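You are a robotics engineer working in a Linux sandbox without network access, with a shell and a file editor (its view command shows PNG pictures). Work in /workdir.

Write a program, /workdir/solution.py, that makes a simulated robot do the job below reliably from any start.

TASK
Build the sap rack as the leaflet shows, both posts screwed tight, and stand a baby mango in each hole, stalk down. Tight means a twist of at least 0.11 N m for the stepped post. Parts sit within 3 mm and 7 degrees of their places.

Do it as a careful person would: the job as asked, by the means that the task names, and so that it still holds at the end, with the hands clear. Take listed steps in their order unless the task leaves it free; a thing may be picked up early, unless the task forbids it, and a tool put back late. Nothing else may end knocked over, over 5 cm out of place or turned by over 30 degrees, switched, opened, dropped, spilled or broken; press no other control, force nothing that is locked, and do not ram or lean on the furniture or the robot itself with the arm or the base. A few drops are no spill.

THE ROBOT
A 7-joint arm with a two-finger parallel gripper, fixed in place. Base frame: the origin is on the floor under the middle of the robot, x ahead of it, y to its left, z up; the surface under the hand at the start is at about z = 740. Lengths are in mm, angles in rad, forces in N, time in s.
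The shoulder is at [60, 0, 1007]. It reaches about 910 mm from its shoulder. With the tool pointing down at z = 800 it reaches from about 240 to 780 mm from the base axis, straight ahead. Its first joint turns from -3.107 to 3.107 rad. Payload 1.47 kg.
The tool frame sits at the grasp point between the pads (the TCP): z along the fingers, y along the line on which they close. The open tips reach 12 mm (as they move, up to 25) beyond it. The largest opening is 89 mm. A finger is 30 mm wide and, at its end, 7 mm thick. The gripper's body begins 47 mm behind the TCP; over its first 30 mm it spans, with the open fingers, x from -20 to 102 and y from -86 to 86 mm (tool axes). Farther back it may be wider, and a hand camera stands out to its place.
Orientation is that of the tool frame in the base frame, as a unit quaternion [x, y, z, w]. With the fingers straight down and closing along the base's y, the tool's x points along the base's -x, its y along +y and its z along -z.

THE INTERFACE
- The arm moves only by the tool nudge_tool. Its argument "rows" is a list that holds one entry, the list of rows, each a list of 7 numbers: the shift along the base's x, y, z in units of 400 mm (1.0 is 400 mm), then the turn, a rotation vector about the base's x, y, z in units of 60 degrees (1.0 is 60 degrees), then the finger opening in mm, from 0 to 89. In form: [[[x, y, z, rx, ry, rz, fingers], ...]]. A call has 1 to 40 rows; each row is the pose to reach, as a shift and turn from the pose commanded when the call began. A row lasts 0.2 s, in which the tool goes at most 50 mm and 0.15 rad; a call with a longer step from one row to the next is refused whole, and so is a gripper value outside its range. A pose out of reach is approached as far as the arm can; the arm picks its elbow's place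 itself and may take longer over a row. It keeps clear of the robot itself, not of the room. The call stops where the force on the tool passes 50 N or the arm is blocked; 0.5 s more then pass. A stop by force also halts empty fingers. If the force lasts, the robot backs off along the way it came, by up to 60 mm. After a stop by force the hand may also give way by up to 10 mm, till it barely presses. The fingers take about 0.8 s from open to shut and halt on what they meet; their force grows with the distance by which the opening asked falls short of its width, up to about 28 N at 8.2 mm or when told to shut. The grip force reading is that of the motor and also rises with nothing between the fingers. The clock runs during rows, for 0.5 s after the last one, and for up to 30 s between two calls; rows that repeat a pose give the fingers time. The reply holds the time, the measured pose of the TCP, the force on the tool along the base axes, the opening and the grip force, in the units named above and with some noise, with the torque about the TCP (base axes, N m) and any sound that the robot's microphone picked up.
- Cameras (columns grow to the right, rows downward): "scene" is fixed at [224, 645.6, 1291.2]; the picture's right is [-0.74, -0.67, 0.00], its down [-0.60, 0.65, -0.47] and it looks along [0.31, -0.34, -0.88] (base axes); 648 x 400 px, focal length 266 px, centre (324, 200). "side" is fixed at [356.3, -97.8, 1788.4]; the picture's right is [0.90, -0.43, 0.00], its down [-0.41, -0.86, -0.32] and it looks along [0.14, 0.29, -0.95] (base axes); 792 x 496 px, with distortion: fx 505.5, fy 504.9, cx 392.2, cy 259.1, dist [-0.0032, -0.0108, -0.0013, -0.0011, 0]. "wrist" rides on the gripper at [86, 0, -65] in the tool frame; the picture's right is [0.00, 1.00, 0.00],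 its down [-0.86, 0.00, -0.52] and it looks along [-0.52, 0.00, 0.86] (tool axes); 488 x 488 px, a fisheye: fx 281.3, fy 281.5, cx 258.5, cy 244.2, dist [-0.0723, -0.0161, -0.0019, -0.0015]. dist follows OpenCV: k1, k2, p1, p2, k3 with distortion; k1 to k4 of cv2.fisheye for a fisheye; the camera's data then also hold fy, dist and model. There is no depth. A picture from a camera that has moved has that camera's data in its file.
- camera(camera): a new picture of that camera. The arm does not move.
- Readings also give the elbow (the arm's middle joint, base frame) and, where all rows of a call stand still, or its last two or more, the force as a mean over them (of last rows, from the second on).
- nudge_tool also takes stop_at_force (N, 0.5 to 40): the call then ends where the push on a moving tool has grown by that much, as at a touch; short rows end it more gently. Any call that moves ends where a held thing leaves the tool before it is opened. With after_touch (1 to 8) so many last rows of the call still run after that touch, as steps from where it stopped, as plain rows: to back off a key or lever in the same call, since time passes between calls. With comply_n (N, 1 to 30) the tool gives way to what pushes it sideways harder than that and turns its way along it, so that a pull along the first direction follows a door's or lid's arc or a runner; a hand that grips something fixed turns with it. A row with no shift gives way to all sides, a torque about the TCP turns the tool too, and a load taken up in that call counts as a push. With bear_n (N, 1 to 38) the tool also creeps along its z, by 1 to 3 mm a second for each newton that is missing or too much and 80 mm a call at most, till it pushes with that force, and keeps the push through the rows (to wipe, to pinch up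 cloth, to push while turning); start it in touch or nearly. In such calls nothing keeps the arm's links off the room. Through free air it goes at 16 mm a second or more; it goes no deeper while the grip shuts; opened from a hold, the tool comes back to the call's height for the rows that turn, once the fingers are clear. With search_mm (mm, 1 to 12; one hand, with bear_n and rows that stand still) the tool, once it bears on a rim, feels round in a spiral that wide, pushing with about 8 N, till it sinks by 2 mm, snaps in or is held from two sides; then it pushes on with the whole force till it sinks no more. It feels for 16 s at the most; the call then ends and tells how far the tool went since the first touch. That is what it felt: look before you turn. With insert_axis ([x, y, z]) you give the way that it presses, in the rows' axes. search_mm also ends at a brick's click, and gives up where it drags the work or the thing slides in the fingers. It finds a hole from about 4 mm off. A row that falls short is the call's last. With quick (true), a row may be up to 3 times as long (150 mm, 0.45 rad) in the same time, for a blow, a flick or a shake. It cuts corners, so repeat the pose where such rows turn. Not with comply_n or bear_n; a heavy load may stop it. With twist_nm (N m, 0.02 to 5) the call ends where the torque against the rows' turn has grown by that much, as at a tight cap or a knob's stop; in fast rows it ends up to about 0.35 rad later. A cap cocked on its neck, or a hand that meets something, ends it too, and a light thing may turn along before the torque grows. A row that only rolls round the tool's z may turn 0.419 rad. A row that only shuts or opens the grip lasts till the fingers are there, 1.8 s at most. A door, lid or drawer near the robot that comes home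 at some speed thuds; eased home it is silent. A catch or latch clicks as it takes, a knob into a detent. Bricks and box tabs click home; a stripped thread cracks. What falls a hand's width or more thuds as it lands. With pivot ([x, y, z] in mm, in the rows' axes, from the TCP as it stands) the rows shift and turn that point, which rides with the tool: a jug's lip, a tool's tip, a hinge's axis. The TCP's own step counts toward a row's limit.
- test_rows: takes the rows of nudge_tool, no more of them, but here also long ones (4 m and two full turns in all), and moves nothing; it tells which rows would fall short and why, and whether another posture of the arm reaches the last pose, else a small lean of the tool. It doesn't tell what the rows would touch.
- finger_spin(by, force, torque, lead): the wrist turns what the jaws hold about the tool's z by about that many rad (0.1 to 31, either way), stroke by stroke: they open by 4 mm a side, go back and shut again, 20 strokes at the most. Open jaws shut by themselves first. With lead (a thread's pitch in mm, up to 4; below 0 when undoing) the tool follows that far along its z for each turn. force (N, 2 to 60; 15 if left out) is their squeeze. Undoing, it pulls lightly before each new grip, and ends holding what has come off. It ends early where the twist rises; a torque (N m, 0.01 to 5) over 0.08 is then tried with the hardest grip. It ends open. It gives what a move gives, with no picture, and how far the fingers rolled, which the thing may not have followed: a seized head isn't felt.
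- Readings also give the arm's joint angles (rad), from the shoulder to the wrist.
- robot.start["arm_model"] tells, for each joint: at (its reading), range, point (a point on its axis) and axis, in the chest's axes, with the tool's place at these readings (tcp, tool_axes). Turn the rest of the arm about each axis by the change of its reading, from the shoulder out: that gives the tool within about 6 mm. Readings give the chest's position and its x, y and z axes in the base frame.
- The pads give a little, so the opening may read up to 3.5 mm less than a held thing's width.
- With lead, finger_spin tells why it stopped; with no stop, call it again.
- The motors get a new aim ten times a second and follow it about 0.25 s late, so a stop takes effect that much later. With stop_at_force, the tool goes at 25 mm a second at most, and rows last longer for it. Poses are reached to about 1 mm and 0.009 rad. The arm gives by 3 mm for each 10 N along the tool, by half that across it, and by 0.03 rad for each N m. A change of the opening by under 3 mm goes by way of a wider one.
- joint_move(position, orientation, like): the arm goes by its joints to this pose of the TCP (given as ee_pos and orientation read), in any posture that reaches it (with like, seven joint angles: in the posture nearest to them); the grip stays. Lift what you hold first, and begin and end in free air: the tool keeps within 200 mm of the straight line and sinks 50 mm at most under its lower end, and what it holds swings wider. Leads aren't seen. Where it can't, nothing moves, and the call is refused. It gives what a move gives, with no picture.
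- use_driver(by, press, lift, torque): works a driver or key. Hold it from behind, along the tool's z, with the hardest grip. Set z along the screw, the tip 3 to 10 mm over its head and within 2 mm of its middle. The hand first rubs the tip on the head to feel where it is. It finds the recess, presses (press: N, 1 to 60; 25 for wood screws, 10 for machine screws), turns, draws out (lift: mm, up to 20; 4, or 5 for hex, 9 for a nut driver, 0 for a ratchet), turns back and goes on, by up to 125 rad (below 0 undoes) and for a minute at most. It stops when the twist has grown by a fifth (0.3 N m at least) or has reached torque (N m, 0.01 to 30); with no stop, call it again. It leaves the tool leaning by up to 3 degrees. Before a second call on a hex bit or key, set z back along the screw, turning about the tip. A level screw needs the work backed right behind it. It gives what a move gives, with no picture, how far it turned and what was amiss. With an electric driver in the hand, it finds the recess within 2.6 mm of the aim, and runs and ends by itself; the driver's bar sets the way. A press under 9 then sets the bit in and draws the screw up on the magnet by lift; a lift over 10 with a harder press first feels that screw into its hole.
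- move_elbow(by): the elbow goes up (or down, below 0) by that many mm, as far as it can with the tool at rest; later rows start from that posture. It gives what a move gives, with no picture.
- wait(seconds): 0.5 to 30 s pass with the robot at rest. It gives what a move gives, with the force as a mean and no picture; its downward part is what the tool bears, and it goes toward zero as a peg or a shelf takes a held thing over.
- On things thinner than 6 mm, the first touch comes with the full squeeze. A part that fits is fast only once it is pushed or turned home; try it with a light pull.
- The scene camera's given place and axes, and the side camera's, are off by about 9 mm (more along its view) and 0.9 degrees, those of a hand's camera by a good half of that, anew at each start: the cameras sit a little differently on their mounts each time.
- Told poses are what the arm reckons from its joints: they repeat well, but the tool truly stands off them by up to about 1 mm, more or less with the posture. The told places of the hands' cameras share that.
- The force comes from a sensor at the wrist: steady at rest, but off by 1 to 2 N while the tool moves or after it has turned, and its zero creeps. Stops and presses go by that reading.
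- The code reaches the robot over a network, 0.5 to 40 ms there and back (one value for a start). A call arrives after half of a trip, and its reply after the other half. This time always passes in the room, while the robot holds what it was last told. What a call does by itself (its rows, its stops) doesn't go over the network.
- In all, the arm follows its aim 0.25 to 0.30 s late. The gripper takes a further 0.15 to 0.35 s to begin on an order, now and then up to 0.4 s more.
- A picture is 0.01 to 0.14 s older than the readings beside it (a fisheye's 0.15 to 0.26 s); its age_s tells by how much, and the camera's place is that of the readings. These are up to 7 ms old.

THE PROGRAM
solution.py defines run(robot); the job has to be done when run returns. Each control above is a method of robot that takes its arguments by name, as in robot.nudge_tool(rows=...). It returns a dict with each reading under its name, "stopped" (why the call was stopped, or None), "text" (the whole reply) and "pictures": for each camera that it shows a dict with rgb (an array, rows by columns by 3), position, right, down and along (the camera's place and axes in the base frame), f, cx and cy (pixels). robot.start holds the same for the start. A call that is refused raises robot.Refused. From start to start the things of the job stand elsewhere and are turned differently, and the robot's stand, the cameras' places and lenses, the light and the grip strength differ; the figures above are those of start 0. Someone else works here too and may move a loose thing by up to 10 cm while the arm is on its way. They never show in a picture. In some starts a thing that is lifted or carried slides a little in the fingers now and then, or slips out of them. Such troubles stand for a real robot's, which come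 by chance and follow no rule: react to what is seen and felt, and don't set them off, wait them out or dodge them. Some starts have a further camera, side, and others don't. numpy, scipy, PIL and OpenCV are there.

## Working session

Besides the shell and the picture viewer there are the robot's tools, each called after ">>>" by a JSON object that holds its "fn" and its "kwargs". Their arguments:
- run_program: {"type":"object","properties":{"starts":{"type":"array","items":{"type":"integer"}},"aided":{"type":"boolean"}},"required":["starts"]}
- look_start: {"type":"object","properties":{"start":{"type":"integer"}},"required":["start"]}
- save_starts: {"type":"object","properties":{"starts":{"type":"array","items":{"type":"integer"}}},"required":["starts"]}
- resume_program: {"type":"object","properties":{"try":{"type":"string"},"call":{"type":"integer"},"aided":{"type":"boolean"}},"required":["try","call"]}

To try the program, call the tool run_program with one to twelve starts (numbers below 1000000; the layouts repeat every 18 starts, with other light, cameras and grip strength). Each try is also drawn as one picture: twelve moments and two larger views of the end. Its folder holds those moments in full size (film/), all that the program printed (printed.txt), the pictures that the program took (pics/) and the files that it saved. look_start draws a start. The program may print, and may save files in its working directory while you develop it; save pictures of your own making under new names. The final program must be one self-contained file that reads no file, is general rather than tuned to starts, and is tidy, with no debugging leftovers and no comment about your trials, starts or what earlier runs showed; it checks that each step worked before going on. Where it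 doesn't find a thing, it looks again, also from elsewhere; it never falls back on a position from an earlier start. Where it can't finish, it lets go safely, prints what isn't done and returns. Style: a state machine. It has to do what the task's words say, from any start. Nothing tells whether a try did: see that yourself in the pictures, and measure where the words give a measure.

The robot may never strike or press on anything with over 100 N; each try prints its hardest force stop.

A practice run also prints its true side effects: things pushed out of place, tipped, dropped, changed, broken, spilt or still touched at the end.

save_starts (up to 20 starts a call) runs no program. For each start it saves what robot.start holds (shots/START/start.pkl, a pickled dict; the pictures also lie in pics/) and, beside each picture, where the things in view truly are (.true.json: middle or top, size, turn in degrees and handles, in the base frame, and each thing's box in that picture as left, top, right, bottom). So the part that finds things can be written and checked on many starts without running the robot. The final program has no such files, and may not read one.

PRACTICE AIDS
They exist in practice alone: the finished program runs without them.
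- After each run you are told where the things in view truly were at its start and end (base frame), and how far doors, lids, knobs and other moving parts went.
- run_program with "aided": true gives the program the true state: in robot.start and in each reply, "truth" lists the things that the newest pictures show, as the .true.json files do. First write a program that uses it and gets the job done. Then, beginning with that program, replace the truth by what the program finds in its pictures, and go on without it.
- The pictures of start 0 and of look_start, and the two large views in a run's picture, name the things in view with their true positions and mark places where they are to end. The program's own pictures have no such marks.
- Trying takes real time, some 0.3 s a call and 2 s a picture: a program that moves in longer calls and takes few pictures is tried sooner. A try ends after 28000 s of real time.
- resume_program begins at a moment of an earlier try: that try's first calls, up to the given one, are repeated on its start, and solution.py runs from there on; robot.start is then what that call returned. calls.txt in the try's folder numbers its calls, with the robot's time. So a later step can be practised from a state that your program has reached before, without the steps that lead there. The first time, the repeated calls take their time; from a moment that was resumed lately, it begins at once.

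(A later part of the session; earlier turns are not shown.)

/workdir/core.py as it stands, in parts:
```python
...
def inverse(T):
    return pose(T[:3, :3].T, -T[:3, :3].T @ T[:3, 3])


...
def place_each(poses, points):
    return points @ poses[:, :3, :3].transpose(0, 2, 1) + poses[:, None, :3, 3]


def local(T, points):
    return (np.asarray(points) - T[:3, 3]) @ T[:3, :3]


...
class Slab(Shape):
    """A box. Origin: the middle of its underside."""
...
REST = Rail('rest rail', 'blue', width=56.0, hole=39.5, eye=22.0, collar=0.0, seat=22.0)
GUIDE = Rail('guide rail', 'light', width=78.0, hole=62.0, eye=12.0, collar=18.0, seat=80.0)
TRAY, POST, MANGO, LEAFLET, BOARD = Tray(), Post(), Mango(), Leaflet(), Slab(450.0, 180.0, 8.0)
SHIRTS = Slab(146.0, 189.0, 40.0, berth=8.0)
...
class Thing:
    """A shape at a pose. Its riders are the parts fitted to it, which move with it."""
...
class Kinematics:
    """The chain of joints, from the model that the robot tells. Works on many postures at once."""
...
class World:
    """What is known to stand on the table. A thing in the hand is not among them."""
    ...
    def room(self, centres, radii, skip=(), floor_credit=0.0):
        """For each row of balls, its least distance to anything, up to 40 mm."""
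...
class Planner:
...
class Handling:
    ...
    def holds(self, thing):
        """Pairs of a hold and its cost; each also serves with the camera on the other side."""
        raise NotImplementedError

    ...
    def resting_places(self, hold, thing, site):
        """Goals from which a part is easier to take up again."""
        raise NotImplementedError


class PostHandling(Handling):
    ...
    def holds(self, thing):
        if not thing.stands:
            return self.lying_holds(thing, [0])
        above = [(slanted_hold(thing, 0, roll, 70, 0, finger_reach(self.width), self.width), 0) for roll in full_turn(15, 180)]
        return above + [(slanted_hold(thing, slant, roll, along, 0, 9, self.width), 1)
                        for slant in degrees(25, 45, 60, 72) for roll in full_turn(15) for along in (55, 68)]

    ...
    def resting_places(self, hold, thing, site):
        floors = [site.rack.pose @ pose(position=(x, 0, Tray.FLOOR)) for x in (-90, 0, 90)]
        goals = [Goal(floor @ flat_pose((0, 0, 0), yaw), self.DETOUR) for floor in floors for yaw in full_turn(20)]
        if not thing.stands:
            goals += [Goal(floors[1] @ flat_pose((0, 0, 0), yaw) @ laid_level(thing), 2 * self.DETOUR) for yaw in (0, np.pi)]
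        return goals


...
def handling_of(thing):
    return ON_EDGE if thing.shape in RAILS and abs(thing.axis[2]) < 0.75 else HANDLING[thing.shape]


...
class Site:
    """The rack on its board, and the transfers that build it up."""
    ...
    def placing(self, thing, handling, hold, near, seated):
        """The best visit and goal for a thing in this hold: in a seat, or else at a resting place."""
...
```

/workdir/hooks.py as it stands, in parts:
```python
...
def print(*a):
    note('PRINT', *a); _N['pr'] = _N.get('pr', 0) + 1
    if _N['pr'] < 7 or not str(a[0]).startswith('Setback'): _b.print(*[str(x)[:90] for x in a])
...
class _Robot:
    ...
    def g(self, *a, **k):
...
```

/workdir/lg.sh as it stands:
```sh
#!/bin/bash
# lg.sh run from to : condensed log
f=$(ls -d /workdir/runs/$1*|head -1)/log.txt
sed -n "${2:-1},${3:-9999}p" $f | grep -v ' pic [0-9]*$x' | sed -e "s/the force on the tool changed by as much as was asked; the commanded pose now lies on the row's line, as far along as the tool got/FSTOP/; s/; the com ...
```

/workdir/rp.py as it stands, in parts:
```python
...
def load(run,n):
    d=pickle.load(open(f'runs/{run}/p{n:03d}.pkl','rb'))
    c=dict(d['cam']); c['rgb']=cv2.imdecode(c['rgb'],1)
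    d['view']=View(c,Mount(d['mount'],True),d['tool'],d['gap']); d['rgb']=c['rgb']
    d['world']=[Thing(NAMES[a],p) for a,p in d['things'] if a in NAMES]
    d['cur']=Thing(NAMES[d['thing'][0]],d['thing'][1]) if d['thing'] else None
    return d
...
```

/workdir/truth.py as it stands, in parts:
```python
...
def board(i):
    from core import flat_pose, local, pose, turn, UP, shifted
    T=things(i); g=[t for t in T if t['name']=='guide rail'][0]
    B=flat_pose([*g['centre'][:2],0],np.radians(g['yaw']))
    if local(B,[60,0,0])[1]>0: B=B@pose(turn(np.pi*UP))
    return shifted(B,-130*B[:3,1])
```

View /workdir/v/a.png

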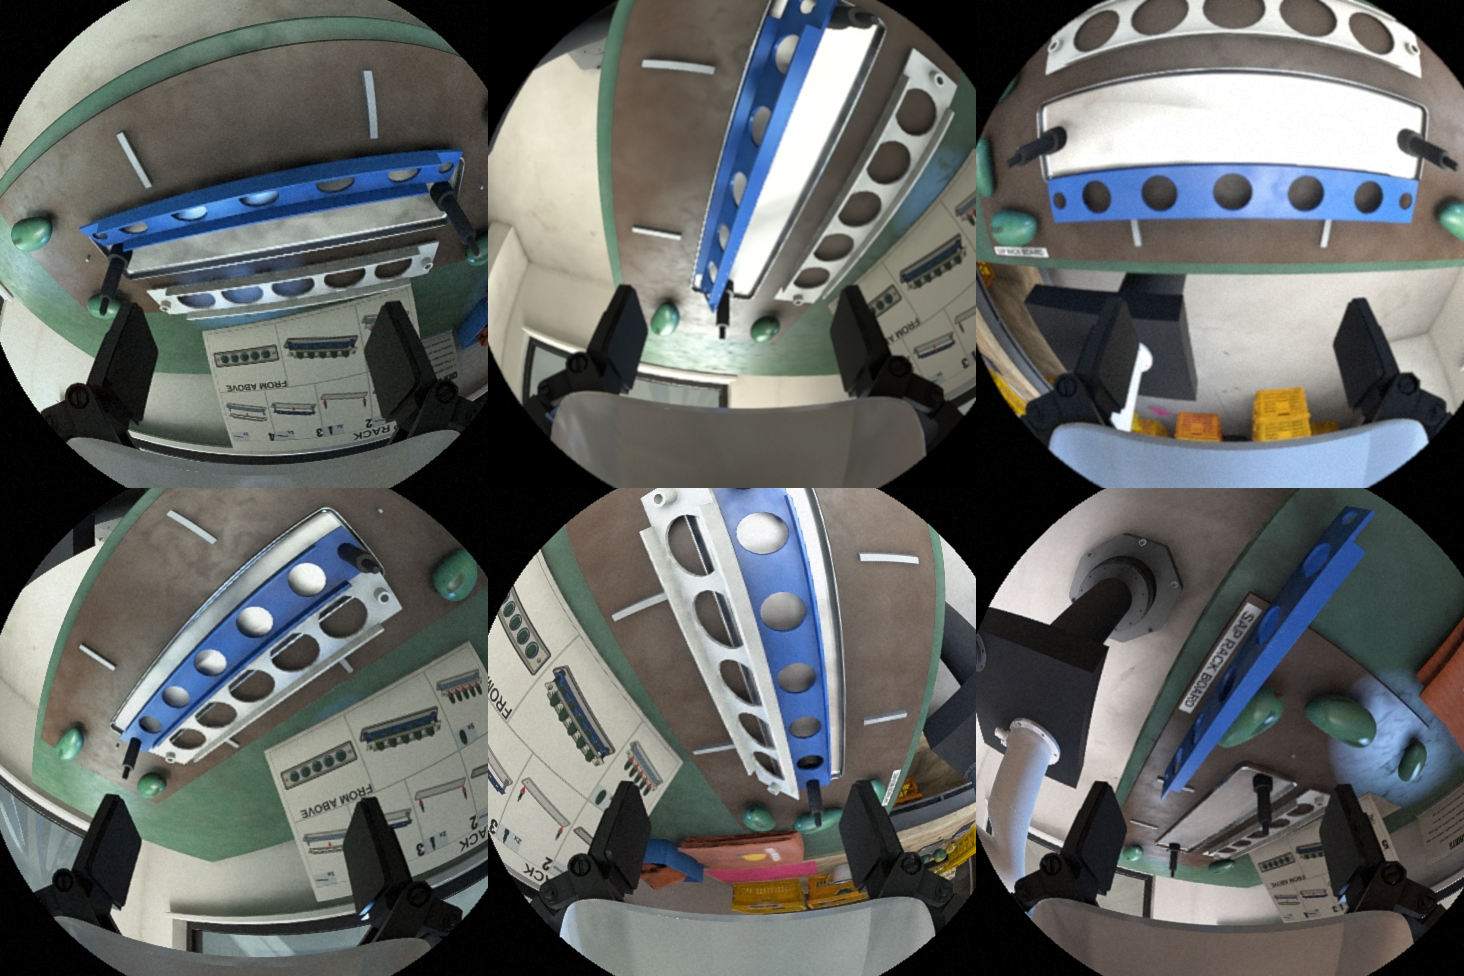

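```bash
cd /workdir; n=$(grep -n 't23' runs/034_start519895/log.txt | grep locate | head -1 | cut -d: -f1); W=135 ./lg.sh 034_start519895 $n $((n+62)) | grep -v ' pic \|joint_' | sed 's/nudge_ //'; cat > t55.py <<'E'
from rp import *
import glob, hk
run=sys.argv[1]; fn=sorted(glob.glob(f'runs/{run}/s_*.pkl'))[-1] if len(sys.argv)<3 else f'runs/{run}/s_{int(sys.argv[2]):04d}.pkl'
S,thing,q=hk.site(fn); h=handling_of(thing)
picks=S.picks(thing,h.holds(thing),h.opening,q); print(len(picks),[round(p.cost,1) for p in picks[:5]])
for p in picks[:3]:
    hold=inverse(thing.pose)@p.tool
    print(S.placing(thing,h,hold,p.joints,False))
    G=h.resting_places(hold,thing,S); poses=np.array([g.pose for g in G])
    print(S.world.room(place_each(poses,thing.shape.skin),12.0,[thing,S.board],40), poses[:,:3,3])
print([(t.shape.name,local(S.board.pose,t.at).round()) for t in S.world.things])
E
cat > hk.py <<'E'
from core import *
import pickle
_SH = {'rest': REST, 'guide': GUIDE, 'tray': TRAY, 'post': POST, 'mango': MANGO, 'leaflet': LEAFLET, 'board': BOARD, 'shirts': SHIRTS}
def site(fn):
    d=pickle.load(open(fn,'rb')); n=int(fn.split('_start')[1].split('/')[0]); al=[]
    st=pickle.load(open(f'shots/{n%18}/start.pkl','rb'))
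    for k,v in d['things']:
        t=Thing(_SH[k] if isinstance(k,str) else Slab(*k[:3]),v['pose']); vars(t).update(v); al.append(t)
    W=World(); W.things=al[:d['n']]; S=Site(Planner(Kinematics(st),W),al[d['rack']]); S.board=al[d['board']]; S.rack.riders=[al[k] for k in d['riders']]
    return S,al[d['thing']],np.array([0.3,0,0,1.9,0,1.1,0])
E
python3 t55.py 034_start820659
```

```text
 >locate t rail [475.2 179.9 770.1] y135.0 e-0.0 lk0.93 | err [ 0.2 -0.1 -0.9] true y135 t23
 plan cost 7.1 slant 0 roll 23 cam True pull None
== grasp after #257
 #258 t654 [480.3 191. 960.9] F[-0.6 -0.1 0.2] g68.0/0.1 
 #262 t661 [498.8 203.7 851.9] F[ 0.5 -0.5 0.8] g68.0/0.0 sf5 
 #265 t668 [480.9 185.1 787.5] F[ 0.3 0.2 -0.2] g68.0/0.1 sf5 
 #266 t670 [481. 185.2 787.8] F[-0. 0. -0.3] g56.0/24.4 
 #267 t671 [484.2 188.6 800.6] F[-1.4 -0.7 -1.6] g56.0/24.9 sf4.5 
 #268 t674 [514.8 219.2 903.7] F[ 0.5 -0.3 -1. ] g56.0/25.1 
 >grasp t rail [475.2 180. 770. ] y135.0 e0.1 lk0.93 | err [ -34.8 -34. -117. ] true y135 t22
== carry after #268
 >see_in_hand t rail [509.6 214.4 885.5] y134.4 e0.5 lk0.99 | err [-0.4 0.4 -1.5] true y135 t22
 inhand [-0.4 -0.5 28.3] [-0.4 -0.7 0.3]
 >see_in_hand t rail [507.7 210.5 891.2] y134.9 e0.1 lk1.00 | err [-0.3 0.5 -1.8] true y135 t1
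 inhand [-0.6 -0. 28.9] [ 0.3 -0.6 0.3]
 #274 t679 [508.5 210.8 912.8] F[-0.2 -0.3 -0.7] g56.0/24.7 
 goal [508.1 211.1 773.3] p tray [508.1 211.1 755.3] y-44.9 e0.0 lk0.85 | err [-6.9 -6.9 -0.7] true y-45 t0
== slip_on after #274
 #275 t680 [507.6 211.5 895.4] F[ 0.2 0.6 -1.2] g56.0/24.9 sf4 
 #276 t682 [508.4 210.6 884.6] F[ 0.2 0.1 -1.1] g56.0/24.7 sf4 
 #277 t683 [508.8 211.1 881.6] F[-0.3 -0.8 -0.2] g56.0/24.6 sf2.5 stopped in row 4: FSTOP 
 #278 t684 [509.1 211.3 881.6] F[-0.4 0. 0.3] g56.0/24.3 sf5 stopped in row 3: FSTOP 
 #279 t685 [509.5 211.6 886.3] F[ 0.3 0.2 -0.9] g56.0/24.5 
 #280 t688 [508.9 212.4 870.9] F[0.8 0.2 1.2] g56.0/24.7 sf5 stopped in row 10: FSTOP 
 #281 t689 [507.4 210.2 875.1] F[ 2.4 2.5 -2.6] g56.0/24.5 
 #282 t691 [507.7 209.8 870.9] F[1.1 0.8 0.7] g56.0/24.9 sf5 stopped in row 5: FSTOP 
 #283 t692 [507.4 213.4 875. ] F[ 2. 2.2 -1.6] g56.0/24.4 
 #284 t694 [507.8 212.9 870.8] F[0.4 0.8 0.7] g56.0/24.4 sf5 stopped in row 5: FSTOP 
 #285 t695 [508.1 210.9 875.2] F[ 2. 3.9 -2.2] g56.0/25.2 
 #286 t697 [509.1 210. 870.8] F[-0.1 0.2 0.4] g56.0/24.4 sf5 stopped in row 6: FSTOP 
 #287 t698 [507.1 212.8 875.8] F[ 0.5 1.2 -0.8] g56.0/24.4 
 #288 t700 [507.2 212.5 870.9] F[ 0.8 1. -0.5] g56.0/24.8 sf5 stopped in row 6: FSTOP 
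 #289 t702 [509.7 210. 876. ] F[ 0.9 1.6 -1.4] g56.0/24.4 
 #290 t703 [510.4 210.4 870.7] F[0.7 0.5 0.1] g56.0/24.7 sf5 stopped in row 6: FSTOP 
 #291 t705 [509.5 213. 875.9] F[ 0.8 -0.1 -1.4] g56.0/24.6 
 #292 t707 [510.8 213.6 859.4] F[0.1 1. 1.3] g56.0/24.4 sf5 stopped in row 11: FSTOP 
 #293 t709 [507.2 209.7 865.3] F[ 4.6 5.1 -1.6] g56.0/24.8 
 #294 t711 [509.7 213. 862.7] F[ 4.1 2.7 -1.3] g56.0/25.0 sf5 stopped in row 5: FSTOP 
 #295 t712 [507.9 214.4 867.3] F[ 4.9 2.6 -2.1] g56.0/24.8 
 #296 t714 [508.1 214.8 860.2] F[ 2.9 2.1 -0.2] g56.0/25.0 sf5 stopped in row 8: FSTOP 
 #297 t716 [507.7 208.7 864.5] F[ 3.4 6.1 -1.8] g56.0/24.3 
 #298 t718 [510.3 210.7 861.3] F[ 3.3 1.6 -1.5] g56.0/25.0 sf5 stopped in row 6: FSTOP 
 #299 t719 [506. 212.3 866.7] F[ 4.9 2.8 -2.1] g56.0/24.2 
 #300 t721 [506.9 213.8 859.4] F[0.5 0.5 1. ] g56.0/24.5 sf5 stopped in row 8: FSTOP 
 #301 t723 [511.9 210.5 864.6] F[ 0.3 1.9 -0.9] g56.0/24.7 
 #302 t724 [512.4 210.6 859.4] F[-0.2 0.8 0.2] g56.0/24.4 sf5 stopped in row 6: FSTOP 
PRINT Setback: the rest rail does not go down to its place.
== recover after #302
 #303 t726 [507.2 209.9 913.1] F[ 0.3 0.1 -1. ] g56.0/24.6 
== carry after #303
 >see_in_hand t rail [507.2 210.3 893.1] y135.2 e0.4 lk0.99 | err [ 0.2 0.3 -1.9] true y135 t0
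 inhand [-0.7 -0.4 28.7] [ 0.1 -1.1 0. ]
 >see_in_hand t rail [507.9 210.6 892.3] y135.2 e0.4 lk1.00 | err [-0.1 0.6 -1.7] true y135 t0
 inhand [-0.8 -0.1 28.5] [-0.1 -1.1 0. ]
0 []
[('slab', array([-211., -400.,    0.])), ('slab', array([ 430., -409.,  523.])), ('slab', array([-173.,  -77., 1414.])), ('drip tray', array([-1., -1.,  8.])), ('guide rail', array([ -1., 130.,  15.])), ('slab', array([0., 0., 0.])), ('slab', array([ -0., 600.,   0.])), ('leaflet', array([-36., 224.,   0.])), ('slab', array([-632.,  238.,    0.])), ('baby mango', array([-339.,  117.,   29.])), ('baby mango', array([344., -93.,  32.])), ('baby mango', array([-388.,   -3.,   29.])), ('baby mango', array([-322., -112.,   30.])), ('baby mango', array([294., 223.,  22.])), ('stepped post', array([-209.,   -2.,   12.])), ('stepped post', array([207.,  -1.,  12.])), ('rest rail', array([  1., -76.,  31.]))]
```

```bash
cd /workdir && ls && wc -l src/* && cat build.sh && cat ed.py
```

```text
build.sh
core.py
dev.py
e1.py
e2.py
e3.py
e4.py
e5.py
e6.py
e7.py
ed.py
exp1.py
exp10.py
exp11.py
exp12.py
exp2.py
exp3.py
exp30.py
exp4.py
exp5.py
exp6.py
exp7.py
exp8.py
exp9.py
hk.py
hooks.py
hooks_base.py
hooks_drop.py
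hooks_droprail.py
hooks_stop.py
kin.py
lg.sh
lib0.py
mango.pkl
mount22.pkl
mount24.pkl
mount28.pkl
mount30.pkl
mount32.pkl
mount35.pkl
mount5.pkl
o1.txt
o2.txt
pics
rp.py
runs
shapefit.py
shots
sm.sh
snap.py
solution.py
src
src_old1
src_old2
src_old3
src_old4
src_old5
start0
t1.py
t10.py
t11.py
t12.py
t13.py
t14.py
t15.py
t16.py
t17.py
t18.py
t19.py
t2.py
t20.py
t21.py
t22.py
t23.py
t24.py
t25.py
t26.py
t27.py
t28.py
t29.py
t3.py
t30.py
t31.py
t32.py
t33.py
t34.py
t35.py
t36.py
t37.py
t38.py
t39.py
t4.py
t40.py
t41.py
t42.py
t43.py
t44.py
t45.py
t46.py
t47.py
t48.py
t49.py
t5.py
t50.py
t51.py
t52.py
t53.py
t54.py
t55.py
t6.py
t7.py
t8.py
t9.py
tools.py
truth.py
v
   108 src/a_head.py
   292 src/b_shapes.py
   204 src/c_vision.py
   252 src/d_find.py
   137 src/e_arm.py
   153 src/f_plan.py
   315 src/g_parts.py
   576 src/h_job.py
  2037 total
#!/bin/bash
cd /workdir; cat src/[a-z]_*.py > core.py; cat core.py hooks.py > solution.py; python3 -c "import core"
def sub(f,a,b):
    f='/workdir/src/'+[x for x in __import__('os').listdir('/workdir/src') if x.startswith(f)][0]
    s=open(f).read(); assert s.count(a)==1,(f,s.count(a),a); open(f,'w').write(s.replace(a,b))
```

```bash
cd /workdir && cat src/a_head.py src/b_shapes.py
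```

```text
"""Builds the sap rack and stands a baby mango, stalk down, in each of its holes.

Lengths are in mm, angles in rad, forces in N. Poses are 4 x 4 matrices in the base frame.
"""
import itertools
from dataclasses import dataclass, field
from functools import cached_property, lru_cache

import cv2
import numpy as np
from scipy.spatial.transform import Rotation

UP = np.array([0.0, 0.0, 1.0])
TABLE = 740.0


# ---------------------------------------------------------------- geometry

def pose(rotation=np.eye(3), position=(0, 0, 0)):
    T = np.eye(4)
    T[:3, :3], T[:3, 3] = rotation, position
    return T


def turn(vector):
    return Rotation.from_rotvec(vector).as_matrix()


HALF_TURN = pose(turn(np.pi * UP))


def turn_between(A, B):
    """The rotation vector that takes the orientation of pose A to that of pose B."""
    return Rotation.from_matrix(B[..., :3, :3] @ np.swapaxes(A[..., :3, :3], -1, -2)).as_rotvec()


def flat_pose(position, yaw):
    return pose(turn(yaw * UP), position)


def axes_pose(x, z, position):
    """The pose with this z axis and with its x axis as near to x as can be."""
    z = unit(z)
    y = unit(np.cross(z, x))
    return pose(np.column_stack([np.cross(y, z), y, z]), position)


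def hand_down(position, yaw, pitch=0.0):
    """A tool pose with the fingers down, and leaning by pitch toward yaw, where its camera looks."""
    return pose(turn(yaw * UP) @ turn([0, -pitch, 0]) @ np.diag([-1.0, 1, -1]), position)


def shifted(T, shift):
    T = np.array(T)
    T[..., :3, 3] += shift
    return T


def stepped(T, step):
    """T after a shift and a turn about its own origin, both along the base axes."""
    return pose(turn(step[3:]) @ T[:3, :3], T[:3, 3] + step[:3])


def quarter_circle(top, foot):
    """Poses that set out level from one pose and come straight down to another."""
    change = np.r_[foot[:3, 3] - top[:3, 3], turn_between(top, foot)]
    return np.array([stepped(top, change * np.where(np.arange(6) == 2, 1 - np.cos(a), np.sin(a))) for a in np.linspace(0, np.pi / 2, 36)])


def inverse(T):
    return pose(T[:3, :3].T, -T[:3, :3].T @ T[:3, 3])


def place(T, points):
    return np.asarray(points) @ T[:3, :3].T + T[:3, 3]


def place_each(poses, points):
    return points @ poses[:, :3, :3].transpose(0, 2, 1) + poses[:, None, :3, 3]


def local(T, points):
    return (np.asarray(points) - T[:3, 3]) @ T[:3, :3]


def length(v):
    return np.sqrt(np.sum(np.square(v), axis=-1))


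def unit(v):
    v = np.asarray(v, float)
    return v / (length(v)[..., None] + 1e-12)


def degrees(*values):
    return np.radians(values)


def full_turn(step, upto=360):
    return np.radians(np.arange(0, upto, step))


def heading(v):
    return np.arctan2(v[1], v[0])


def angle_between(a, b):
    return np.arccos(np.clip(unit(a) @ unit(b), -1, 1))


# ---------------------------------------------------------------- shapes of the things

def block(*excess):
    """Signed distance to a solid, from how far a point lies beyond each of its bounds."""
    excess = np.broadcast_arrays(*excess)
    outside = np.sqrt(sum(np.maximum(e, 0) ** 2 for e in excess))
    return outside + np.minimum(np.maximum.reduce(excess), 0)


def span(value, low, high):
    return np.maximum(low - value, value - high)


def segment(start, end, spacing):
    start, end = np.array(start, float), np.array(end, float)
    count = max(1, int(length(end - start) / spacing))
    points = start + np.outer((np.arange(count) + 0.5) / count, end - start)
    return np.hstack([points, np.tile(unit(end - start), (count, 1))])


def circle(x, z, radius, count):
    a = (np.arange(count) + 0.5) * 2 * np.pi / count
    c, s = np.cos(a), np.sin(a)
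    return np.column_stack([x + radius * c, radius * s, z + 0 * a, -s, c, 0 * a])


class Shape:
    """A rigid body: a signed distance, and edges (point, tangent) that may form its outline."""
    cue = 'light'
    berth = 0.0
    middle = np.zeros(3)
    edges = np.zeros((0, 6))
    depths = np.arange(-28, 28.1, 0.8)      # where along a line of sight the body may hide an edge

    def distance(self, p):
        raise NotImplementedError

    @cached_property
    def skin(self):
        """Points all over the surface."""
        return np.vstack([self.outline(eye)[0][::3] for eye in 1000 * np.eye(3) + 1])

    @cached_property
    def size(self):
        return length(self.skin - self.middle).max()

    def gripped(self, across, gap):
        """The shape as it is between pads that close along `across`."""
        return self

    def edges_from(self, eye):
        return self.edges

    def outline(self, eye):
        """Points of the outline as seen from eye, with their outward normals."""
        edges = self.edges_from(eye)
        points, ray = edges[:, :3], unit(edges[:, :3] - eye)
        normal = np.cross(edges[:, 3:], ray)
        clear = length(normal) > 0.25
        points, ray, normal = points[clear], ray[clear], unit(normal[clear])
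        along = (ray[:, None] * self.depths[:, None]).astype(np.float32)

        def meets(start, rows):
            return self.distance(start[rows, None].astype(np.float32) + along[rows]).min(1) < 0

        every = np.ones(len(points), bool)
        ahead, behind = meets(points + 0.7 * normal, every), meets(points - 0.7 * normal, every)
        normal[ahead] *= -1
        rim = ahead != behind
        rim[rim] = ~meets(points + 2.5 * normal, rim)
        return points[rim], normal[rim]


class Rail(Shape):
    """A channel with five holes and an eye at each end. Origin: the middle of its underside."""
    HALF, HEIGHT, PLATE, WALL, WALL_HALF, PITCH, EYE_AT = 224.0, 18.0, 4.0, 3.6, 184.0, 76.0, 208.0
    depths = np.r_[np.arange(-94, -28, 3.0), Shape.depths, np.arange(31, 95, 3.0)]

    def __init__(self, name, cue, width, hole, eye, collar, seat):
        self.name, self.cue, self.width, self.seat = name, cue, width, seat
        self.hole, self.eye, self.collar = hole / 2, eye / 2, collar / 2
        x, y, w, edges = self.HALF, width / 2, self.WALL_HALF, []
        for z in (0, self.PLATE):
            edges += [circle(k * self.PITCH, z, self.hole, 20) for k in range(-2, 3)]
            for s in (-1, 1):
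                edges.append(segment((s * x, -y, z), (s * x, y, z), 7))
                edges += [segment((s * w, t * y, z), (s * x, t * y, z), 10) for t in (-1, 1)]
                if not collar:
                    edges.append(circle(s * self.EYE_AT, z, self.eye, 12))
        for s in (-1, 1):
            for at, z in ((y, 0), (y, self.HEIGHT), (y - self.WALL, self.HEIGHT)):
                edges.append(segment((-w, s * at, z), (w, s * at, z), 12))
        self.edges = np.vstack(edges)

    def edges_from(self, eye):
        """A white rail's shaded sides show no clear edge toward its far face."""
        return self.edges if self.cue == 'blue' else self.edges[(self.edges[:, 2] > 0) == (eye[2] > 0)]

    def distance(self, p):
        x, y, z = np.abs(p[..., 0]), np.abs(p[..., 1]), p[..., 2]
        to_hole = np.hypot(x - self.PITCH * np.minimum(np.round(x / self.PITCH), 2), y)
        to_eye = np.hypot(x - self.EYE_AT, y)
        half = self.width / 2
        bounds = np.maximum.reduce([x - self.HALF, y - half, self.hole - to_hole, self.eye - to_eye])
        d = np.minimum(block(bounds, span(z, 0, self.PLATE)),
                       block(x - self.WALL_HALF, span(y, half - self.WALL, half), span(z, 0, self.HEIGHT)))
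        if self.collar:
            d = np.minimum(d, block(span(to_eye, self.eye, self.collar), span(z, 0, 17)))
        return d


class Tray(Shape):
    """The drip tray. Origin: the middle of its underside."""
    name = 'drip tray'
    HALF, HALF_WIDTH, HEIGHT, FLOOR, STUD_TOP = 235.0, 55.0, 16.0, 4.0, 15.0

    def __init__(self):
        x, y, z = self.HALF, self.HALF_WIDTH, self.HEIGHT - 1
        self.edges = np.vstack([part for s in (-1, 1) for part in (
            segment((15 - x, s * y, z), (x - 15, s * y, z), 10), segment((s * x, 15 - y, z), (s * x, y - 15, z), 4))])

    def distance(self, p):
        rim = np.maximum(np.abs(p[..., 0]) - self.HALF, np.abs(p[..., 1]) - self.HALF_WIDTH)
        return np.minimum(block(rim, span(p[..., 2], 0, self.FLOOR)),
                          block(span(rim, -7, 0), span(p[..., 2], 0, self.HEIGHT)))

    def outline(self, eye):
        points, tangent = self.edges[:, :3], self.edges[:, 3:]
        normal = unit(np.cross(tangent, points - eye))
        outward = np.cross(tangent, UP)
        outward *= np.sign(np.sum(outward * points, 1))[:, None]
        return points, normal * np.sign(np.sum(normal * outward, 1))[:, None]


class Post(Shape):
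    """The stepped post. Origin: the middle of its foot's underside, z toward the pin."""
    name = 'stepped post'
    cue = 'dark'
    STEPS = ((16.0, 0.0, 22.0), (10.0, 22.0, 80.0), (5.0, 80.0, 97.0), (3.0, 97.0, 102.0))
    HEIGHT, SHAFT = 102.0, 20.0
    middle = np.array([0, 0, 40.0])

    def distance(self, p):
        r = np.hypot(p[..., 0], p[..., 1])
        return np.minimum.reduce([block(r - radius, span(p[..., 2], low, high)) for radius, low, high in self.STEPS])

    def edges_from(self, eye):
        edges = [circle(0, z, 15.6, 18) for z in (0.4, 21.6)] + [circle(0, 79.2, 9.4, 12), circle(0, 101.7, 2.2, 6)]
        for radius, low, high in self.STEPS[:3]:
            spread = np.arccos(min(1, radius / (np.hypot(*eye[:2]) + 1e-9)))
            for a in heading(eye) + np.array([-spread, spread]):
                x, y = radius * np.cos(a), radius * np.sin(a)
                edges.append(segment((x, y, low + 1), (x, y, high - 1), 3))
        return np.vstack(edges)


class Mango(Shape):
    """A baby mango. Origin: its middle, z from the stalk to the tip, x to where both ends bend."""
    name = 'baby mango'
    cue = 'green'
    HALF, FLATNESS = 54.6, 0.9
    SEAT_POINT = np.array([3.0, 0, -43.0])      # the middle of the girth on which it sits in a hole
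    WIDE = (-2.0, -2.1, 5.8, -4.35, 26.6)
    BEND = (2.2, 2.75, 5.5, -0.35, -0.45)

    def __init__(self):
        t, a = np.meshgrid(np.sin(np.linspace(-1.54, 1.54, 51)), np.arange(60) * np.pi / 30, indexing='ij')
        self.grid = self.surface(t, a)
        self.normals = unit(np.cross(self.surface(t, a + 1e-4) - self.grid, self.surface(t + 1e-6, a) - self.grid))

    def surface(self, t, a):
        radius = np.polyval(self.WIDE, t) * np.sqrt(1 - t * t)
        return np.stack([np.polyval(self.BEND, t) + radius * np.cos(a), self.FLATNESS * radius * np.sin(a), self.HALF * t], -1)

    def distance(self, p):
        t = p[..., 2] / self.HALF
        wide = np.polyval(self.WIDE, np.clip(t, -1, 1))
        x, y = (p[..., 0] - np.polyval(self.BEND, np.clip(t, -1, 1))) / wide, p[..., 1] / (self.FLATNESS * wide)
        k = np.sqrt(x * x + y * y + t * t) + 1e-6
        return k * (k - 1) / (np.sqrt((x / wide) ** 2 + (y / (self.FLATNESS * wide)) ** 2 + (t / self.HALF) ** 2) + 1e-9)

    def width_between(self, hold):
        """How wide it is where the pads of a tool at this pose would meet it."""
        x, y, z = local(hold, self.grid.reshape(-1, 3)).T
        between = y[(np.abs(x) < 15) & (z < finger_reach(50) + 5.5)]
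        return np.ptp(between) if len(between) else 50.0

    def gripped(self, across, gap):
        squeezed, depth = Mango(), self.grid @ across
        squeezed.grid = self.grid - max(1 - (gap + 0.6) / np.ptp(depth), 0) * (depth - (depth.max() + depth.min()) / 2)[..., None] * across
        return squeezed

    def outline(self, eye):
        points, normals = self.grid.reshape(-1, 3), self.normals.reshape(-1, 3)
        seen = local(axes_pose([0.6, 0.7, 0.4], -eye, eye), points)
        hull = cv2.convexHull((1000 * seen[:, :2] / seen[:, 2:]).astype(np.float32), returnPoints=False)[:, 0]
        return points[hull], normals[hull]


class Leaflet(Shape):
    """A stiff sheet that leans on a strut. Origin: the middle of its lower edge, y to its back."""
    name = 'leaflet'
    cue = 'colour'
    berth = 6.0
    HALF, BACK, HEIGHT, DEPTH = 210.0, 134.0, 265.0, 193.0

    def __init__(self):
        x, y, z = self.HALF, self.BACK, self.HEIGHT
        corners = [(-x, 0, 0), (x, 0, 0), (x, y, z), (-x, y, z)]
        self.edges = np.vstack([segment(corners[k - 1], corners[k], 10) for k in range(4)])

    def distance(self, p):
        front = (p[..., 2] * self.BACK - p[..., 1] * self.HEIGHT) / np.hypot(self.BACK, self.HEIGHT)
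        return block(np.abs(p[..., 0]) - self.HALF, np.maximum(front, p[..., 2] - self.HEIGHT), p[..., 1] - self.DEPTH)

    def outline(self, eye):
        points = self.edges[:, :3]
        normal = unit(np.cross(self.edges[:, 3:], points - eye))
        return points, normal * np.sign(np.sum(normal * (points - points.mean(0)), 1))[:, None]


class Slab(Shape):
    """A box. Origin: the middle of its underside."""
    name = 'slab'
    cue = 'orange'

    def __init__(self, half_x, half_y, height, berth=0.0):
        self.half, self.height, self.berth = np.array([half_x, half_y]), height, berth
        corners = self.half * [(-1, -1), (1, -1), (1, 1), (-1, 1)]
        self.edges = np.vstack([segment((*corners[k - 1], z), (*corners[k], z), 15) for k in range(4) for z in (0, height)])

    def distance(self, p):
        return block(np.abs(p[..., 0]) - self.half[0], np.abs(p[..., 1]) - self.half[1], span(p[..., 2], 0, self.height))


REST = Rail('rest rail', 'blue', width=56.0, hole=39.5, eye=22.0, collar=0.0, seat=22.0)
GUIDE = Rail('guide rail', 'light', width=78.0, hole=62.0, eye=12.0, collar=18.0, seat=80.0)
TRAY, POST, MANGO, LEAFLET, BOARD = Tray(), Post(), Mango(), Leaflet(), Slab(450.0, 180.0, 8.0)
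SHIRTS = Slab(146.0, 189.0, 40.0, berth=8.0)
RAILS = (REST, GUIDE)


@dataclass(eq=False)
class Thing:
    """A shape at a pose. Its riders are the parts fitted to it, which move with it."""
    shape: Shape
    pose: np.ndarray
    riders: list = field(default_factory=list)
    tried: list = field(default_factory=list)       # the tool poses at which the hand has gone for it
    likeness: float = 0.0
    setbacks: int = 0
    misses: int = 0
    straightenings: int = 0
    in_the_way: bool = False
    inspected: bool = False
    came_from: np.ndarray = 0.0
    doubted_at: np.ndarray = 0.0

    def move_to(self, new_pose):
        for rider in self.riders:
            rider.pose = new_pose @ inverse(self.pose) @ rider.pose
        self.pose = new_pose

    @property
    def pieces(self):
        """The thing and those of its riders that are firmly part of it."""
        return [self] + [rider for rider in self.riders if rider.shape is not MANGO]

    @property
    def at(self):
        return self.pose[:3, 3]

    @property
    def middle(self):
        return place(self.pose, self.shape.middle)

    @property
    def axis(self):
        return self.pose[:3, 2]

    @property
    def stands(self):
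        return self.axis[2] > 0.8

    @property
    def upturned(self):
        return self.shape in RAILS and self.axis[2] < -0.75

    def distance(self, points):
        return self.shape.distance(local(self.pose, points))
```

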